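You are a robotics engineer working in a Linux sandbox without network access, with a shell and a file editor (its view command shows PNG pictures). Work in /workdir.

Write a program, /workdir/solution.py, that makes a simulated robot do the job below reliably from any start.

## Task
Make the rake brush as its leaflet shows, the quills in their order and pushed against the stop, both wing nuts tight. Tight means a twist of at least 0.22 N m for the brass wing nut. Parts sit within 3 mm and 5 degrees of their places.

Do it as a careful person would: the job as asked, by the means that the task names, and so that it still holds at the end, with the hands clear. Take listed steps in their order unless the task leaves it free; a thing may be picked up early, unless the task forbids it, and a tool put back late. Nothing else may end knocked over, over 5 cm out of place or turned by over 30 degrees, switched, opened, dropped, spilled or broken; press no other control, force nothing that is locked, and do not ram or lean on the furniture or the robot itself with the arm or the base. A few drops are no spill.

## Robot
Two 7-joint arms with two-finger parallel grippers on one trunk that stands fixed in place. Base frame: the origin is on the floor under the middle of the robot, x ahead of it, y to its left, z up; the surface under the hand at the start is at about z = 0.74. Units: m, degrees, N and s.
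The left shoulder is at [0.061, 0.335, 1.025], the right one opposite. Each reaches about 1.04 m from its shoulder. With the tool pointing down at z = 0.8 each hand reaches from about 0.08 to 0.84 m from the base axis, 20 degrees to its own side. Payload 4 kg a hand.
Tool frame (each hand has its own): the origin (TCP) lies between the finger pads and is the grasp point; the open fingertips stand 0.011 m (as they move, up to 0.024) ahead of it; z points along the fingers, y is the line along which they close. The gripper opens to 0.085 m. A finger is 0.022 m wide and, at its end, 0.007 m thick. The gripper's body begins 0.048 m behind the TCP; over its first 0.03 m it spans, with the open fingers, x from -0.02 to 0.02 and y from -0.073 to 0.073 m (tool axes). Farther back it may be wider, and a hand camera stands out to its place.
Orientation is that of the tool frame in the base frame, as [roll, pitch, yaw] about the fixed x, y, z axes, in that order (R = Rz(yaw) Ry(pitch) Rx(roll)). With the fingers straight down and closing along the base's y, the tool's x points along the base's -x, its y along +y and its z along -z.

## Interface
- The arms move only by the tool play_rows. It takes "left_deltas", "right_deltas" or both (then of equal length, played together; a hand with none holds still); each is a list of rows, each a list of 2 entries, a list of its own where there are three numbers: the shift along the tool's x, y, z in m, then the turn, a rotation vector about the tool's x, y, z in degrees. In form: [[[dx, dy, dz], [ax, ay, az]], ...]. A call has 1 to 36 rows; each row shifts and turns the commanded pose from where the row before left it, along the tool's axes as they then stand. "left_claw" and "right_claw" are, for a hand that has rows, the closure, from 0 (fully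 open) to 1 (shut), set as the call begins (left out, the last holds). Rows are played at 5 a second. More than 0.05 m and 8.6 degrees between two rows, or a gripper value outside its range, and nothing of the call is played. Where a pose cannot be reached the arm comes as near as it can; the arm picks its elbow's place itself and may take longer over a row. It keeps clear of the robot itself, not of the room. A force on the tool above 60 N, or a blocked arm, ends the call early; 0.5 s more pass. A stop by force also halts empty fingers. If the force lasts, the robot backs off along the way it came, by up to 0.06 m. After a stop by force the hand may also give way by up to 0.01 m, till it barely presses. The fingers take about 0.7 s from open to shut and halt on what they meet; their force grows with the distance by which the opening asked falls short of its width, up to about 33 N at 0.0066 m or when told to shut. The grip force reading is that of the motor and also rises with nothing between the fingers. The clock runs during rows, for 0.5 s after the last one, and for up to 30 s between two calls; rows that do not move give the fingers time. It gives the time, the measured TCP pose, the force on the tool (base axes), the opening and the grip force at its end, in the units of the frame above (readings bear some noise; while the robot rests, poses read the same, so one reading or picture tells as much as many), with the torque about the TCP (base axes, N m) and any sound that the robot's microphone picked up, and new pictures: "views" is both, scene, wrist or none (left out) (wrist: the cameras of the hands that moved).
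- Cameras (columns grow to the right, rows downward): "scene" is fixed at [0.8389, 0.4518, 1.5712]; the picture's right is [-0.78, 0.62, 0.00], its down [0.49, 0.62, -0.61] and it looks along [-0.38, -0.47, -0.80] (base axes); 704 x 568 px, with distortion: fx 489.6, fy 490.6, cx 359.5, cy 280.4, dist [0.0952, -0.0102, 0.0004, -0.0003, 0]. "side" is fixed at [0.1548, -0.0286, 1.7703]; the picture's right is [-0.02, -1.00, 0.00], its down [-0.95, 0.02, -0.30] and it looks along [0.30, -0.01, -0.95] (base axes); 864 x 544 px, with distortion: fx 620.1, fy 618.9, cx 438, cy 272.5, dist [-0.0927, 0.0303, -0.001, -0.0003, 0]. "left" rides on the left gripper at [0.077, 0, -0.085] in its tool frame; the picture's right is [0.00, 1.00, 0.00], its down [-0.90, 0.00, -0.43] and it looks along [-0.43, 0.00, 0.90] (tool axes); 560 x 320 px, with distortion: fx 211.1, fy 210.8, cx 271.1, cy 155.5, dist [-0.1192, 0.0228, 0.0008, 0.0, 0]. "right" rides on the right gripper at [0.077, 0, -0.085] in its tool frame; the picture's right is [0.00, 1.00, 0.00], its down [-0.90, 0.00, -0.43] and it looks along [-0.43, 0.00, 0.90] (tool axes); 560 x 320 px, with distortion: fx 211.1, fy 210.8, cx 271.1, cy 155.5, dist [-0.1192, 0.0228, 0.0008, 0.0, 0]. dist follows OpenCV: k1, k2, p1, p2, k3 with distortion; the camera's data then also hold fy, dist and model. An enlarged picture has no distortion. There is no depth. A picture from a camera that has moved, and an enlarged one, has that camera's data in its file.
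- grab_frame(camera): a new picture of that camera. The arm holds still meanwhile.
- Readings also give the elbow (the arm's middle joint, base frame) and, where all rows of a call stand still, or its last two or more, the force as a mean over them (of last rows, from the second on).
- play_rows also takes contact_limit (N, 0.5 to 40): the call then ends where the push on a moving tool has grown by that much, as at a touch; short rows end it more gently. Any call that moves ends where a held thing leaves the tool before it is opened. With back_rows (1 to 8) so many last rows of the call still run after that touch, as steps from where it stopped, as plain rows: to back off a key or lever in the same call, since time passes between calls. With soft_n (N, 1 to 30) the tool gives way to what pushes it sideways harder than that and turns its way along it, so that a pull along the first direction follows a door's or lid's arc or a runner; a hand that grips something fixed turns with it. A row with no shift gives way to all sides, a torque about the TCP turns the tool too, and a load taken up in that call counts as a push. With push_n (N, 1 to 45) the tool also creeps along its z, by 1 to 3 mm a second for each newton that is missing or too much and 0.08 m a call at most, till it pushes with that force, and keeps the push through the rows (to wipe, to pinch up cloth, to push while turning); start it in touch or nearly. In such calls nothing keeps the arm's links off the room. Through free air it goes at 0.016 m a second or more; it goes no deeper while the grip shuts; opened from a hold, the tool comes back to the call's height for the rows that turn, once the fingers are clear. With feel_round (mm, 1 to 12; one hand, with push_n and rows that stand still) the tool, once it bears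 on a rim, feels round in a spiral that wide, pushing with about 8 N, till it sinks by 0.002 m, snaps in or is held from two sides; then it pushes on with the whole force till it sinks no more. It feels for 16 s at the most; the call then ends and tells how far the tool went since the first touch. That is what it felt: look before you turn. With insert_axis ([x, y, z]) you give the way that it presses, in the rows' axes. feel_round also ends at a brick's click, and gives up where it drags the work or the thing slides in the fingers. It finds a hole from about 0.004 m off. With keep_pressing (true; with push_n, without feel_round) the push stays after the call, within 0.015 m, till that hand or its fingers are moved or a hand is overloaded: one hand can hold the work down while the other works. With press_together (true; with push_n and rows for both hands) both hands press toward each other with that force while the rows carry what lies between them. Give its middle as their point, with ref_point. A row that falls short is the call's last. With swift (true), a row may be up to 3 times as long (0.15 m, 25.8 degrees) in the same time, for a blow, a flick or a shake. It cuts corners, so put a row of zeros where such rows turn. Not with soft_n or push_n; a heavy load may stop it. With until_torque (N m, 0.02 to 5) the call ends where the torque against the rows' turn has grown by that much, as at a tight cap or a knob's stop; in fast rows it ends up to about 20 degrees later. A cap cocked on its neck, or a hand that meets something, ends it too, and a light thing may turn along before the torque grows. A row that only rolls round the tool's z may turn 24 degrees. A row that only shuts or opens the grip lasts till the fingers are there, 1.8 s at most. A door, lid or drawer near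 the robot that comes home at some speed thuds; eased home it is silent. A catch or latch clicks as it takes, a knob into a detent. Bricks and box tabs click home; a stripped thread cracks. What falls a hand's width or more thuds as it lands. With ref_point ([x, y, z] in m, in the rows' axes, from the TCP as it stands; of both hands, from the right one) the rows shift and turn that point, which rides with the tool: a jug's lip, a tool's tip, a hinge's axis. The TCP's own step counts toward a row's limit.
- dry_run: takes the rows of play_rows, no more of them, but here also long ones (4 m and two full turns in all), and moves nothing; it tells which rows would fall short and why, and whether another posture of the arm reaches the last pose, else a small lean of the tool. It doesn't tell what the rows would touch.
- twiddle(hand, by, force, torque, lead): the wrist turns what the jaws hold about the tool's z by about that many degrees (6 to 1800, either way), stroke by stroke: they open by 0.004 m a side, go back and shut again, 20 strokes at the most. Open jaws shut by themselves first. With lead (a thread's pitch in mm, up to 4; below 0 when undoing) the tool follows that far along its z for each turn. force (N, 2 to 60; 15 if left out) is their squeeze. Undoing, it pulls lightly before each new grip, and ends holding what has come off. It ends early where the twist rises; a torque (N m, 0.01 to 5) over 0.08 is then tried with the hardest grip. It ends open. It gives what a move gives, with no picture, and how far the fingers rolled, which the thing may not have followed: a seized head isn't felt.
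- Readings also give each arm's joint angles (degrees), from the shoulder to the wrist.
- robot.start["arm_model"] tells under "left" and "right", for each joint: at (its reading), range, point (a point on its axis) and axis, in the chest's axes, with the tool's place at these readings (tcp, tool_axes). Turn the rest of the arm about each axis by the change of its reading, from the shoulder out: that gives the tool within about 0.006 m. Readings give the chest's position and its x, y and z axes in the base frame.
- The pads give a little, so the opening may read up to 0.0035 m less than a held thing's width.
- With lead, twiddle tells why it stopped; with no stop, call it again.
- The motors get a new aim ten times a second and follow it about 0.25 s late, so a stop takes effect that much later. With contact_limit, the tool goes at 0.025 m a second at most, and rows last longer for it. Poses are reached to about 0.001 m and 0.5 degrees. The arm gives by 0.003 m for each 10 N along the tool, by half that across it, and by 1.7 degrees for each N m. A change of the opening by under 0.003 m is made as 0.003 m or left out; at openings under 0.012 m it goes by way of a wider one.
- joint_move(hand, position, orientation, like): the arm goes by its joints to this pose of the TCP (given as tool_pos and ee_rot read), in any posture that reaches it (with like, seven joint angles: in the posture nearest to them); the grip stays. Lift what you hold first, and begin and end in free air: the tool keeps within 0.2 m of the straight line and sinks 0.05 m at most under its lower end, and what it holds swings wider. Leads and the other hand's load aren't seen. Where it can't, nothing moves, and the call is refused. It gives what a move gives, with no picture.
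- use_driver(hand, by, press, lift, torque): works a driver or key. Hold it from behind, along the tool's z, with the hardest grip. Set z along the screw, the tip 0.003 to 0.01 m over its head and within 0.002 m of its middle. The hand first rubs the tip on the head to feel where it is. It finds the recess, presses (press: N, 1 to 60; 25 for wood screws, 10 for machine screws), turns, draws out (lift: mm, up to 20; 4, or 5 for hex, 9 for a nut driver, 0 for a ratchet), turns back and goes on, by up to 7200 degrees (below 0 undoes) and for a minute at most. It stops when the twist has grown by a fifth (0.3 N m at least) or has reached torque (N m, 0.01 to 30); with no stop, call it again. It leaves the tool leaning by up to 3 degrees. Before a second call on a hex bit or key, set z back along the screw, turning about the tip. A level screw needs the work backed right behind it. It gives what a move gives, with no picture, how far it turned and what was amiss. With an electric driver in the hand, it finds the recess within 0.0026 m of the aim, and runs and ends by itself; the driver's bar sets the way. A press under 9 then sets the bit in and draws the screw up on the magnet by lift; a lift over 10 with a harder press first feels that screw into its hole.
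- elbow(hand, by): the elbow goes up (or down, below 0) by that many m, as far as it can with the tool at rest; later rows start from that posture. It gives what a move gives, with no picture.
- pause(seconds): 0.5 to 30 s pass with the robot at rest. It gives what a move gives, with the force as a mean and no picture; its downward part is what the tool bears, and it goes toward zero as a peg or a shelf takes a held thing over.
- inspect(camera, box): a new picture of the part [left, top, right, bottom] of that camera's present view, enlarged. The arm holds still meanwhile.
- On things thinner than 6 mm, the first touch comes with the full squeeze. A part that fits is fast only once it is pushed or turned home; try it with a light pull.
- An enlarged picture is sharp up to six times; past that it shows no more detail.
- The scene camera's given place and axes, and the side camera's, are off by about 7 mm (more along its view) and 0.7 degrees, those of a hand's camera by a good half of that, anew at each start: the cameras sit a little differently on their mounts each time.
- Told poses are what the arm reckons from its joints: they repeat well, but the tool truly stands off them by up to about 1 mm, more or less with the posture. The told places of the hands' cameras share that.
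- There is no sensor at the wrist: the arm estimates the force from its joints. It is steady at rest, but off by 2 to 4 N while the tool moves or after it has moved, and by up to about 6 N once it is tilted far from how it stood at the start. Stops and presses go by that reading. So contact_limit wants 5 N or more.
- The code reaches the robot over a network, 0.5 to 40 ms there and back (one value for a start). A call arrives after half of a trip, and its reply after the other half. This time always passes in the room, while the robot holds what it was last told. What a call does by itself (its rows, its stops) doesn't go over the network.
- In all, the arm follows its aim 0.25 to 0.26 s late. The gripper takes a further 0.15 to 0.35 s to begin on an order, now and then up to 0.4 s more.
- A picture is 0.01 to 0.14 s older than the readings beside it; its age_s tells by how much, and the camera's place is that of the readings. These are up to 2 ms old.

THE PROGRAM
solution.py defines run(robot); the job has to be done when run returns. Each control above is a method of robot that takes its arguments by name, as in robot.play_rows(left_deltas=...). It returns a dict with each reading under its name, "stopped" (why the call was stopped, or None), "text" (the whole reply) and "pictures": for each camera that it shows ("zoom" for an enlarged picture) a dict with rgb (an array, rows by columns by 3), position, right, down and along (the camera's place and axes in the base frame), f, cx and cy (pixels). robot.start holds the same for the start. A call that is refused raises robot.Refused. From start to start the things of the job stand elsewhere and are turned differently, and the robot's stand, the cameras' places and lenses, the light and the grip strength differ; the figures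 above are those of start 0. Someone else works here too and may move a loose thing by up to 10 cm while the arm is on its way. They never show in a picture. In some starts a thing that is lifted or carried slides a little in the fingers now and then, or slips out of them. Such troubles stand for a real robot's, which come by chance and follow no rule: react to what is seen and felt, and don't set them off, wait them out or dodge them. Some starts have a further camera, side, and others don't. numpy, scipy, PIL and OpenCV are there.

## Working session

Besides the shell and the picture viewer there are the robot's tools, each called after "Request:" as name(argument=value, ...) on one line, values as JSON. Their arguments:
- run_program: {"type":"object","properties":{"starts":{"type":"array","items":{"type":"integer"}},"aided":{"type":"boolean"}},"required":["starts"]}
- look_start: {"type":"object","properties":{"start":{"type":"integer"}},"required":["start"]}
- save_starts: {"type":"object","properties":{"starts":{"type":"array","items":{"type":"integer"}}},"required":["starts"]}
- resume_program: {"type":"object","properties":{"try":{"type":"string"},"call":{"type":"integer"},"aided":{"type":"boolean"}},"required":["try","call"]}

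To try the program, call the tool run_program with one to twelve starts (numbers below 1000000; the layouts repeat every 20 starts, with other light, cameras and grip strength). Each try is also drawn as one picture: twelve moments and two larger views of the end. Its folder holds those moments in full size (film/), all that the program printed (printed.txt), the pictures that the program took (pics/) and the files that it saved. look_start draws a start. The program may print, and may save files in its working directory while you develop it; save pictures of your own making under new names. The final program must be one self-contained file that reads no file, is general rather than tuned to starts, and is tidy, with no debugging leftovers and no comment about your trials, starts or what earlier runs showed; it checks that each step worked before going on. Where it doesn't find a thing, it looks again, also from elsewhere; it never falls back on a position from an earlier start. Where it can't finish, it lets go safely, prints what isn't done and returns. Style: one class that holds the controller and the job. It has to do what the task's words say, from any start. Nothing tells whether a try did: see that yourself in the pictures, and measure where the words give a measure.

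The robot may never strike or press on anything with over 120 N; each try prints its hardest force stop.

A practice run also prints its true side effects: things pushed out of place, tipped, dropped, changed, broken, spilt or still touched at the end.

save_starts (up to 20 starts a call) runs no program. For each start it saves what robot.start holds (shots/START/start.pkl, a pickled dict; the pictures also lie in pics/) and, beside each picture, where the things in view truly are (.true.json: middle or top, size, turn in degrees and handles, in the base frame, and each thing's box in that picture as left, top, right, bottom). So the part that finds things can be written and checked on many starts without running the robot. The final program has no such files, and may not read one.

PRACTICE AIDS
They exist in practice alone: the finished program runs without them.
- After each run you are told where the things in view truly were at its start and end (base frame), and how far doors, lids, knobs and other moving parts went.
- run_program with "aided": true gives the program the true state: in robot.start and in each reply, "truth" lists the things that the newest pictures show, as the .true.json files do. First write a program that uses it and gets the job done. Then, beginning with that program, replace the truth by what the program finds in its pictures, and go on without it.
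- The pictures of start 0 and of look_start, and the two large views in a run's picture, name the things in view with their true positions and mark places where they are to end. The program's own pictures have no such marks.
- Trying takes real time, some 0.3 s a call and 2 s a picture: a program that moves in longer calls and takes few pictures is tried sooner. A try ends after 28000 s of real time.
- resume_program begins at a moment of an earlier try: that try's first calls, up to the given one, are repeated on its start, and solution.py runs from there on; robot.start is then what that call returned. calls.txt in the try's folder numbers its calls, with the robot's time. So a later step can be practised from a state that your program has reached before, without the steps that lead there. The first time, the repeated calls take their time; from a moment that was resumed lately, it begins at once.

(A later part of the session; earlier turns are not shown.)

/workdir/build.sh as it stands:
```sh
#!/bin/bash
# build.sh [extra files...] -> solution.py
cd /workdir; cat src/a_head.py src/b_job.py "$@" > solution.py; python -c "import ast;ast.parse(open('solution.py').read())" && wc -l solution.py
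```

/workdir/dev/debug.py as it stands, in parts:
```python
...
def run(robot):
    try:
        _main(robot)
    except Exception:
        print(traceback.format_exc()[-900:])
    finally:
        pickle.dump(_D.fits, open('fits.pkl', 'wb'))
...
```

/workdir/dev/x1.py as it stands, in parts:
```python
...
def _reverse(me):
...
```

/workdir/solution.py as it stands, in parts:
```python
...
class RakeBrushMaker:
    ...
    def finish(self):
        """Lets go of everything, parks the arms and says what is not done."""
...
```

```bash
cd /workdir && sed -n 420,620p src/b_job.py; cat dev/debug.py dev/x1.py dev/rlib.py last.sh sb.sh pics.sh
```

```text
        for height in (above_studs + 3 * MM, 2 * MM):
            goal = self.line_up(hand, place, (4, 2, 2, 0, 2, 2), carry(goal, (0.03, 0, 0.024)), 0.5)
            self.move(hand, raised(goal, height), step=0.005, contact_limit=10)
        self.loads[hand].laid_with = np.linalg.inv(self.paddle) @ goal
        self.leave_in_place(hand, layer)

    def take_off(self, layer):
        """Takes a strip off again, to get at what lies under it."""
        laid = self.seated[layer]
        hand = laid.hand
        self.look_at_paddle(hand)
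        grasp = self.paddle @ laid.laid_with
        self.hop(hand, raised(grasp, 35 * MM), opening=30 * MM)
        self.take(hand, laid.thing, grasp @ laid.grip, grasp, 22 * MM, 34 * MM)
        del self.seated[layer]
        self.loads[hand].origin = laid.origin
        self.get_bearings()

    def grip_nut(self, shape, pose, view):
        """Takes a nut by its wing tips with the hand that has seen it."""
        pose = self.approach(shape, pose, view, nut_grasp(view.hand, shape, pose), 46 * MM, 0.1)
        pose[2, 3] = TABLE + shape.level
        self.take(view.hand, shape, pose, nut_grasp(view.hand, shape, pose), 34 * MM, 46 * MM)

    def stand_nut(self, shape, pose, view):
        """Carries a nut to a free spot and tips it up there if it lies. Returns that place."""
        hand = view.hand
        self.grip_nut(shape, pose, view)
        goal = nut_place(free_room(self.plan), self.paddle, hand, pose, NUT_GRASPS[shape.name][3])
        spot, nut = goal[:3, 3].copy(), goal @ self.loads[hand].grip
        lowest = min(placed(shape, nut)[0][:, 2].min(), carry(goal, (-11 * MM, 0, tip_reach(34 * MM)))[2])
        goal[:3, 3] += (*(spot - nut[:3, 3])[:2], TABLE + 1 * MM - lowest)
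        self.hop(hand, hand_pose(spot + 0.08 * UP, yaw_of(goal)), step=0.03)
        self.move(hand, raised(goal, 30 * MM), step=0.03)
        self.move(hand, goal, step=0.005, contact_limit=12)
        self.release(hand)
        draw_plan(self.plan, [self.look_down(hand, spot, 0.19, yaw_of(goal), 0.3)])
        return frame(spot)

    def take_nut(self, hand):
        """Takes a nut upright, first standing it up within the hand's reach if need be."""
        hands, near = self.hands_from(hand), self.paddle @ frame((STUDS[hand] * MM, -0.15, 0))
        for _ in range(4):
            shape, pose, view = self.find(hands, [NUT, LYING_NUT, TILTED_NUT], near, nut_grasp)
            if shape is NUT and view.hand == hand:
                self.grip_nut(shape, pose, view)
                self.loads[hand].thing = NUT_OVER_BAR
                return
            hands, near = (hand, OTHER[hand]), self.stand_nut(shape, pose, view)
        raise RuntimeError("the wing nut does not stay upright")

    def start_nut(self, hand):
        """Sets a nut on the stud on the hand's side and gives it its first turn."""
        def level():
            return ((self.tool(hand) @ load.grip)[2, 3] - TABLE) / MM

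        self.take_nut(hand)
        load = self.loads[hand]
        place = min((frame((STUDS[hand] * MM, 0, STUD_TOP * MM), yaw) for yaw in (90, 270)),
                    key=lambda place: abs(wrap(yaw_of(self.paddle @ place @ np.linalg.inv(load.grip)) - 180)))
        # A touch on the bar tells how deep the nut sits in the fingers.
        on_bar = self.paddle @ frame((-0.45 * STUDS[hand] * MM, 0, (BAR_TOP - STUD_TOP) * MM)) @ place @ np.linalg.inv(load.grip)
        self.hop(hand, raised(on_bar, 10 * MM), step=0.03)
        self.touch_down(hand, raised(on_bar, -6 * MM))
        if abs(level() - BAR_TOP) > 4:
            raise RuntimeError("the wing nut has shifted in the hand")
        load.grip[2, 3] += (level() - BAR_TOP) * MM
        goal = self.paddle @ place @ np.linalg.inv(load.grip)
        self.move(hand, raised(on_bar, 18 * MM), raised(goal, 10 * MM), step=0.01)
        for height in (4, 2):
            goal = self.line_up(hand, place, (4, 4, 0, 0, 0, 6), carry(goal, (0, 0, 0.035)), 0.22)
            self.move(hand, raised(goal, height * MM), step=0.005, contact_limit=10)
        self.touch_down(hand, raised(goal, -6 * MM))
        if level() > STUD_TOP - 1:
            self.play(hand, [STILL] * 5, push_n=8, feel_round=3)
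        if level() > STUD_TOP - 1 or not self.holds(hand):
            raise RuntimeError("the wing nut has not gone onto its stud")
        load.origin = None
        self.roll(hand, 140, 12, push_n=6)
        self.release(hand)
        if self.look_at_stud(hand) is None:
            raise RuntimeError("the wing nut has not stayed on its stud")

    def hold_down(self, hand):
        """Presses on the bar with shut fingers, leaning away from the other hand, so that the brush cannot turn."""
        edge = carry(self.paddle, (0.55 * STUDS[hand] * MM, 0, BAR_TOP * MM))
        press = pinch(edge, yaw_of(self.paddle) + 90 + 90 * SIDE[hand], 0, 35) @ frame((11 * MM, 0, 0))
        self.hop(hand, press @ frame(-40 * MM * UP), opening=0)
        self.move(hand, press @ frame(-3 * MM * UP), step=0.01, contact_limit=20, slack=8 * MM)
        self.loads[hand] = SimpleNamespace(opening=0, origin=None)
        self.play(hand, [STILL] * 5, push_n=14, insert_axis=(-UP @ press[:3, :3]).tolist(), keep_pressing=True)
        if self.readings[hand + "_force"][2] < 7 or abs(self.tool(hand)[2, 3] - press[2, 3]) > 5 * MM:
            raise RuntimeError("the fingers do not bear on the bar")

    def stroke(self, hand, end, pace):
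        """Grips the nut by its hub and turns it till the hand's yaw is end. Returns whether it came tight."""
        self.set_opening(hand, 0)
        if not 10 * MM < self.opening(hand) < 22 * MM:
            raise RuntimeError("the wing nut is not well between the fingers")
        for _ in range(8):
            rest = wrap(yaw_of(self.aim[hand]) - end - 90) + 90
            if rest < 3:
                return False
            if self.roll(hand, rest, pace, until_torque=0.6):
                for _ in range(4):
                    self.roll(hand, 3, 1.5)
                    if self.readings[hand + "_ft_torque"][2] > TIGHT_READING:
                        return True
        raise RuntimeError("the wrist does not get round")

    def screw_down(self, hand, down_to):
        """Turns a nut in half turns, slowly near the bar, till its base is at a level (mm) or it is tight."""
        self.hold_down(OTHER[hand])
        nut = self.look_at_stud(hand)
        if nut is None:
            raise RuntimeError("the wing nut is not on its stud")
        end = 90 - 15 * SIDE[hand]
        turn = (yaw_of(nut) + 90 - end) % 180
        grasp = pinch(carry(nut, 5 * MM * UP), end + turn, 14 * MM)
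        self.move(hand, raised(grasp, 30 * MM))
        self.move(hand, grasp, step=0.01, contact_limit=10)
        self.loads[hand] = SimpleNamespace(opening=46 * MM, origin=None)
        level = self.nut_levels[hand]
        while True:
            level -= PITCH * turn / 360
            tight = self.stroke(hand, end, 23 if level > BAR_TOP - 0.7 else 5)
            if tight or level < down_to:
                break
            self.play(hand, [[[0, 0, PITCH * turn / 360 * MM], [0, 0, 0]]], opening=46 * MM)
            self.roll(hand, -180, 23)
            turn = 180
        self.release(hand)
        self.release(OTHER[hand])
        if self.look_at_stud(hand) is None or self.nut_levels[hand] > max(down_to, BAR_TOP - 1) + 1:
            raise RuntimeError("the wing nut has not gone down")
        if tight:
            self.tight.add(hand)
        elif down_to < BAR_TOP:
            raise RuntimeError("the wing nut has not come tight")

    # The job

    def open_steps(self):
        """What is still to do, in order: each step in words, its method and that method's arguments."""
        missing = [layer for layer in range(len(LAYERS)) if layer not in self.seated]
        steps = [(f"taking the {LAYERS[layer][0].name} off again", self.take_off, layer)
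                 for layer in sorted(self.seated, reverse=True) if missing and layer >= max(len(ORDER), missing[0])]
        steps += [(f"laying the {LAYERS[layer][0].name}", self.lay_quill if layer < len(ORDER) else self.lay_strip, layer)
                  for layer in missing]
        if self.nut_levels:
            steps = []
        steps += [(f"starting the {hand} wing nut", self.start_nut, hand) for hand in SIDE if hand not in self.nut_levels]
        if self.nut_levels.get("right", STUD_TOP) > BAR_TOP + 2:
            steps.append(("running the right wing nut down", self.screw_down, "right", BAR_TOP + 1))
        return steps + [(f"tightening the {hand} wing nut", self.screw_down, hand, BAR_TOP - 3.5)
                        for hand in SIDE if hand not in self.tight]

    def run(self):
        upset = True
        for _ in range(60):
            try:
                if upset:
                    self.get_bearings()
                    upset = False
                if not self.open_steps():
                    self.take_stock("right")
                    break
                _, step, *arguments = self.open_steps()[0]
                step(*arguments)
                self.retries = 0
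            except (RuntimeError, self.robot.Refused) as trouble:
                print(f"Setback: {trouble}")
                upset = True
                self.retries += 1
                if self.retries > 7:
                    break
        self.finish()

    def finish(self):
        """Lets go of everything, parks the arms and says what is not done."""
        for action in (self.put_back, self.put_back, self.go_home):
            for hand in list(self.loads if action == self.put_back else SIDE):
                try:
                    action(hand)
                except (RuntimeError, self.robot.Refused) as trouble:
                    print(f"While clearing the {hand} hand: {trouble}")
        undone = [f"laying the {thing.name}" for layer, (thing, _) in enumerate(LAYERS) if layer not in self.seated]
        undone += [f"tightening the {hand} wing nut" for hand in SIDE if hand not in self.tight]
        print("Not done: " + "; ".join(undone) if undone else "The rake brush is made.")


def run(robot):
    RakeBrushMaker(robot).run()


# ---- development only
import pickle, time as _time, traceback
np.set_printoptions(suppress=True, linewidth=200, precision=4)
_D = SimpleNamespace(n=0, calls=0, log=[], me=None, fits=[])
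def _log(*a):
    with open('log.txt', 'a') as f: print('[%d]' % _D.calls, *a, file=f)
def _f(a, k=1): return ' '.join('%.*f' % (k, x) for x in a)
def _mm(g): return _f(np.array(g) * (1e3, 1e3, 1e3, 1, 1, 1))
def _overlay(v, thing, pose, name):
    im = np.ascontiguousarray(v.rgb[..., ::-1]).copy()
    for u in project(v, carry(pose, outline(v, thing, pose)[0])) + .5:
        if 0 <= u[0] < im.shape[1] - 1 and 0 <= u[1] < im.shape[0] - 1: im[int(u[1]), int(u[0])] = (255, 0, 255)
    cv2.imwrite(name, im, [cv2.IMWRITE_JPEG_QUALITY, 92])
_fit = fit
def fit(views, thing, guess, *a, **k):
    pose, share = _fit(views, thing, guess, *a, **k)
    _D.n += 1
    _log('fit%03d' % _D.n, thing.name, 'views', [v.n for v in views], 'share %.2f' % share, 'd', _mm(gap(guess, pose)), 'at', _f((pose[:3, 3] - TABLE * UP) * 1e3), 'yaw %.1f lean %.1f roll %.1f' % (yaw_of(pose), lean_of(pose), np.degrees(np.arcsin(pose[2, 1]))))
    _D.fits.append(([v.n for v in views], thing.name, guess, a, k, pose, share))
    return pose, share
_fit_mount = fit_mount
def fit_mount(views, paddle):
    e, p, s = _fit_mount(views, paddle)
    _log('mount', views[0].hand, _mm(gap(np.eye(4), e)), 'share %.2f' % s, 'paddle', _f(p[:2, 3] * 1e3), '%.1f' % yaw_of(p))
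    return e, p, s
class _Robot:
    def __init__(s, r): s.r = r; s.start = r.start; s.Refused = r.Refused; s.truth = None
    def __getattr__(s, k):
        def call(**kw):
            _D.calls += 1
            try: r = getattr(s.r, k)(**kw)
            except s.r.Refused as e:
                _log('REFUSED', k, e); raise
            s.truth = r.get('truth') or s.truth
            if r.get('stopped'): _log('STOP', k, r['stopped'])
            if k != 'inspect':
                with open('text.txt', 'a') as f: print('[%d]' % _D.calls, k, {a: (b if 'deltas' not in a else len(b)) for a, b in kw.items()}, '\n', r.get('text'), file=f)
            return r
        return call
def _wrap(name):
    g = getattr(RakeBrushMaker, name)
    def w(self, *a, **k):
        if name in _STEPS:
            _log('==', name, *[getattr(x, 'name', x) for x in a if isinstance(x, (str, int)) or hasattr(x, 'name')])
            pickle.dump({q: v for q, v in self.__dict__.items() if q not in ('robot', 'readings')}, open('state%d.pkl' % _D.calls, 'wb'))
        r = g(self, *a, **k)
        if name == 'look':
            r.n = _D.calls; r.truth = self.robot.truth
            d = dict(r.__dict__); d.pop('tint'); d['hue'] = self.table_hue[a[0]]
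            pickle.dump(d, open('view%d.pkl' % _D.calls, 'wb'))
        if name == 'move':
            m = gap(a[-1], self.tool(a[0]))
            if k.get('contact_limit') or np.abs(m[:3]).max() > 0.002: _log('move', a[0], 'miss', _mm(m), 'F', _f(self.readings[a[0] + '_force']), 'j', _f(self.readings[a[0] + '_joint angles'], 0))
        if name == 'roll' and a[1] > 0: _rep(self, 'roll %.0f' % a[1], a[0])
        if name == 'touch_down': _log('touch', a[0], 'miss', _mm(gap(a[1], self.tool(a[0]))), 'F', _f(self.readings[a[0] + '_force']))
        if name == 'look_at_stud': _log('levels', self.nut_levels)
        if name == 'hold_down': _rep(self, 'hold', a[0])
        if name == 'set_opening': _log('opening', a[0], '%.1f -> %.1f' % (a[1] * 1e3, self.opening(a[0]) * 1e3))
        return r
    setattr(RakeBrushMaker, name, w)
_STEPS = ['get_bearings', 'make_room', 'lay_quill', 'lay_strip', 'take_off', 'stand_nut', 'start_nut', 'screw_down', 'finish']
for _n in _STEPS + ['look', 'move', 'set_opening', 'roll', 'hold_down', 'touch_down', 'look_at_stud']: _wrap(_n)
_print = print
def print(*a, **k):
    _print(*a, **k)
    if 'file' not in k: _log('PRINT', *a)
def _restore(robot, path):
    me = RakeBrushMaker.__new__(RakeBrushMaker)
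    me.__dict__.update(pickle.load(open(path, 'rb'))); me.robot = _Robot(robot); me.readings = robot.start
    named = {t.name: t for t in [CORK, BAR, NUT, *QUILLS.values()]}
    for load in me.seated.values(): load.thing = named[load.thing.name]
    return me
def run(robot):
    try:
        _main(robot)
    except Exception:
        print(traceback.format_exc()[-900:])
    finally:
        pickle.dump(_D.fits, open('fits.pkl', 'wb'))
def _main(robot):
    RakeBrushMaker(_Robot(robot)).run()
def _rep(me,tag,hand='left'):
    r=me.readings
    t=me.tool(hand)
    txt=[l[:40] for l in r['text'].split('\n') if not l.startswith(('left','right','chest','clock','stopped'))]
    _log(tag,'t',r['clock'],'z %.1f'%((t[2,3]-TABLE)*1e3),'yaw %.1f'%yaw_of(t),'F',_f(r[hand+'_force']),'Tz %.2f'%r[hand+'_ft_torque'][2],'open %.1f'%(r[hand+'_opening']*1e3),'j7',r[hand+'_joint angles'][6],'oF',_f(r[OTHER[hand]+'_force']),*txt)
def _layout(robot):
    known = {4: [0.5211, 0.1564], 8: [0.5111, 0.1849], 5: [0.5288, 0.1257], 7: [0.4558, 0.0603], 12: [0.535, 0.0948], 13: [0.5328, 0.1036], 14: [0.4394, 0.1348], 16: [0.5073, 0.1944], 2: [0.5035, 0.2064], 0: [0.4437, 0.1198]}
    return next((k for k, p in known.items() if np.abs(np.array(robot.start['left_tool_pos'][:2]) - p).max() < 2e-4), None)
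def _drop_nuts(me, seed, n=9):
    rng = np.random.default_rng(seed)
    me.get_bearings()
    for i in range(n):
        hand = ('left', 'right')[i % 2]
        for me.retries in range(4):
            try:
                me.take_nut(hand); break
            except RuntimeError as e:
                print('Setback', i, e); me.get_bearings()
        else: return
        me.retries = 0
        spot = carry(me.paddle, (-0.13 * SIDE[hand], -0.1, 0))
        me.hop(hand, hand_pose(spot + rng.uniform(0.07, 0.1) * UP, 180 + rng.uniform(-60, 60), rng.uniform(0, 45)))
        _log('DROP', i)
        me.release(hand)
        v = me.look_down(hand, spot, 0.3, 180, 0.66); draw_plan(me.plan, [v])
        for t in v.truth or []:
            if 'wing nut' in t['name']: _log('   truth', t['centre'], t['yaw'], t['tilt'], t['foot_top_z'])
def _reverse(me):
    for hand in SIDE:
        _tru(me, hand)
    for hand in SIDE:
        me.hold_down(OTHER[hand])
        nut = me.look_at_stud(hand)
        grasp = pinch(carry(nut, 5 * MM * UP), easy_yaw(hand, yaw_of(nut) + 90), 14 * MM)
        me.move(hand, raised(grasp, 30 * MM)); me.move(hand, grasp, step=0.01, contact_limit=10)
        me.loads[hand] = SimpleNamespace(opening=46 * MM, origin=None)
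        me.set_opening(hand, 0); _rep(me, 'gripped', hand)
        for i in range(16):
            me.play(hand, [[[0, 0, 0], [0, 0, -1.5]]] * 2); _rep(me, 'back', hand)
        me.release(hand); me.release(OTHER[hand]); me.look_at_stud(hand)
def _main(robot):
    me = RakeBrushMaker(_Robot(robot)); k = _layout(robot); _log('layout', k)
    if k in (4, 8): _drop_nuts(me, k); me.finish()
    else:
        me.run()
        if k in (5, 7) and len(me.tight) == 2: _reverse(me); me.finish()
def _tru(me,hand='left',names=('wing nut','clamp bar')):
    v=me.look(hand,carry(me.tool(hand),(0,0,0.025)),0.09)
    for t in v.truth or []:
        if any(n in t['name'] for n in names): _log('   truth',t['name'],t['centre'],t['yaw'],t['tilt'],t['foot_top_z'],{k:x for k,x in t.items() if k not in('box','name','centre','yaw','tilt','foot_top_z','size')})
def _save(me):
    _log('saved'); pickle.dump({q: v for q, v in me.__dict__.items() if q not in ('robot', 'readings')}, open('state%d.pkl' % _D.calls, 'wb'))
#!/bin/bash
cd /workdir; d=$(ls -d runs/* | tail -1); echo $d $(date +%T); cat $d/log.txt | cut -c1-${1:-190}
#!/bin/bash
# sb.sh run [before]: context of each setback
cd /workdir; grep -v "fit[0-9].*share 0.[0-3].*" runs/$1/log.txt | grep -B${2:-4} "PRINT Setback" | cut -c1-${3:-165}
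#!/bin/bash
# pics.sh [run] [cols] [scale] [first] [last]: montage of the views
cd /workdir; python - "$@" <<'P'
import sys
a=sys.argv[1:]
exec(open('/workdir/dev/env.py').read())
run=a[0] if a and a[0]!='-' else sorted(os.listdir('runs'))[-1]
lo=int(a[3]) if len(a)>3 else 0; hi=int(a[4]) if len(a)>4 else 99999
ns=[n for n in sorted(int(re.search(r'view(\d+)',f).group(1)) for f in glob.glob(f'/workdir/runs/{run}/view*.pkl')) if lo<=n<=hi]
for n in ns: cv2.imwrite(f'v/n{n}.png',np.ascontiguousarray(load(f'runs/{run}/view{n}.pkl')['rgb'][...,::-1]))
os.system(f'python mont.py v/m.png {a[1] if len(a)>1 else 2} {a[2] if len(a)>2 else 1} '+' '.join(f'v/n{n}.png' for n in ns))
P
```

```bash
cd /workdir && python - <<'P'
s=open('dev/x1.py').read()
i=s.index('def _reverse'); j=s.index('def _main')
s=s[:i]+s[j:]
s=s.replace("""    else:
        me.run()
        if k in (5, 7) and len(me.tight) == 2: _reverse(me); me.finish()
""","""    else: me.run()
""")
open('dev/x1.py','w').write(s)
P
tail -5 dev/x1.py; ./build.sh dev/debug.py dev/rlib.py dev/x1.py; ls runs/024_start39 | grep -v -E "pkl$"; python -m pyflakes solution.py 2>&1 | head
```

```text
            if 'wing nut' in t['name']: _log('   truth', t['centre'], t['yaw'], t['tilt'], t['foot_top_z'])
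def _main(robot):
    me = RakeBrushMaker(_Robot(robot)); k = _layout(robot); _log('layout', k)
    if k in (4, 8): _drop_nuts(me, k); me.finish()
    else: me.run()
1220 solution.py
calls.txt
film
film.png
log.txt
pics
printed.txt
solution.py
text.txt
python3.13: No module named pyflakes
```

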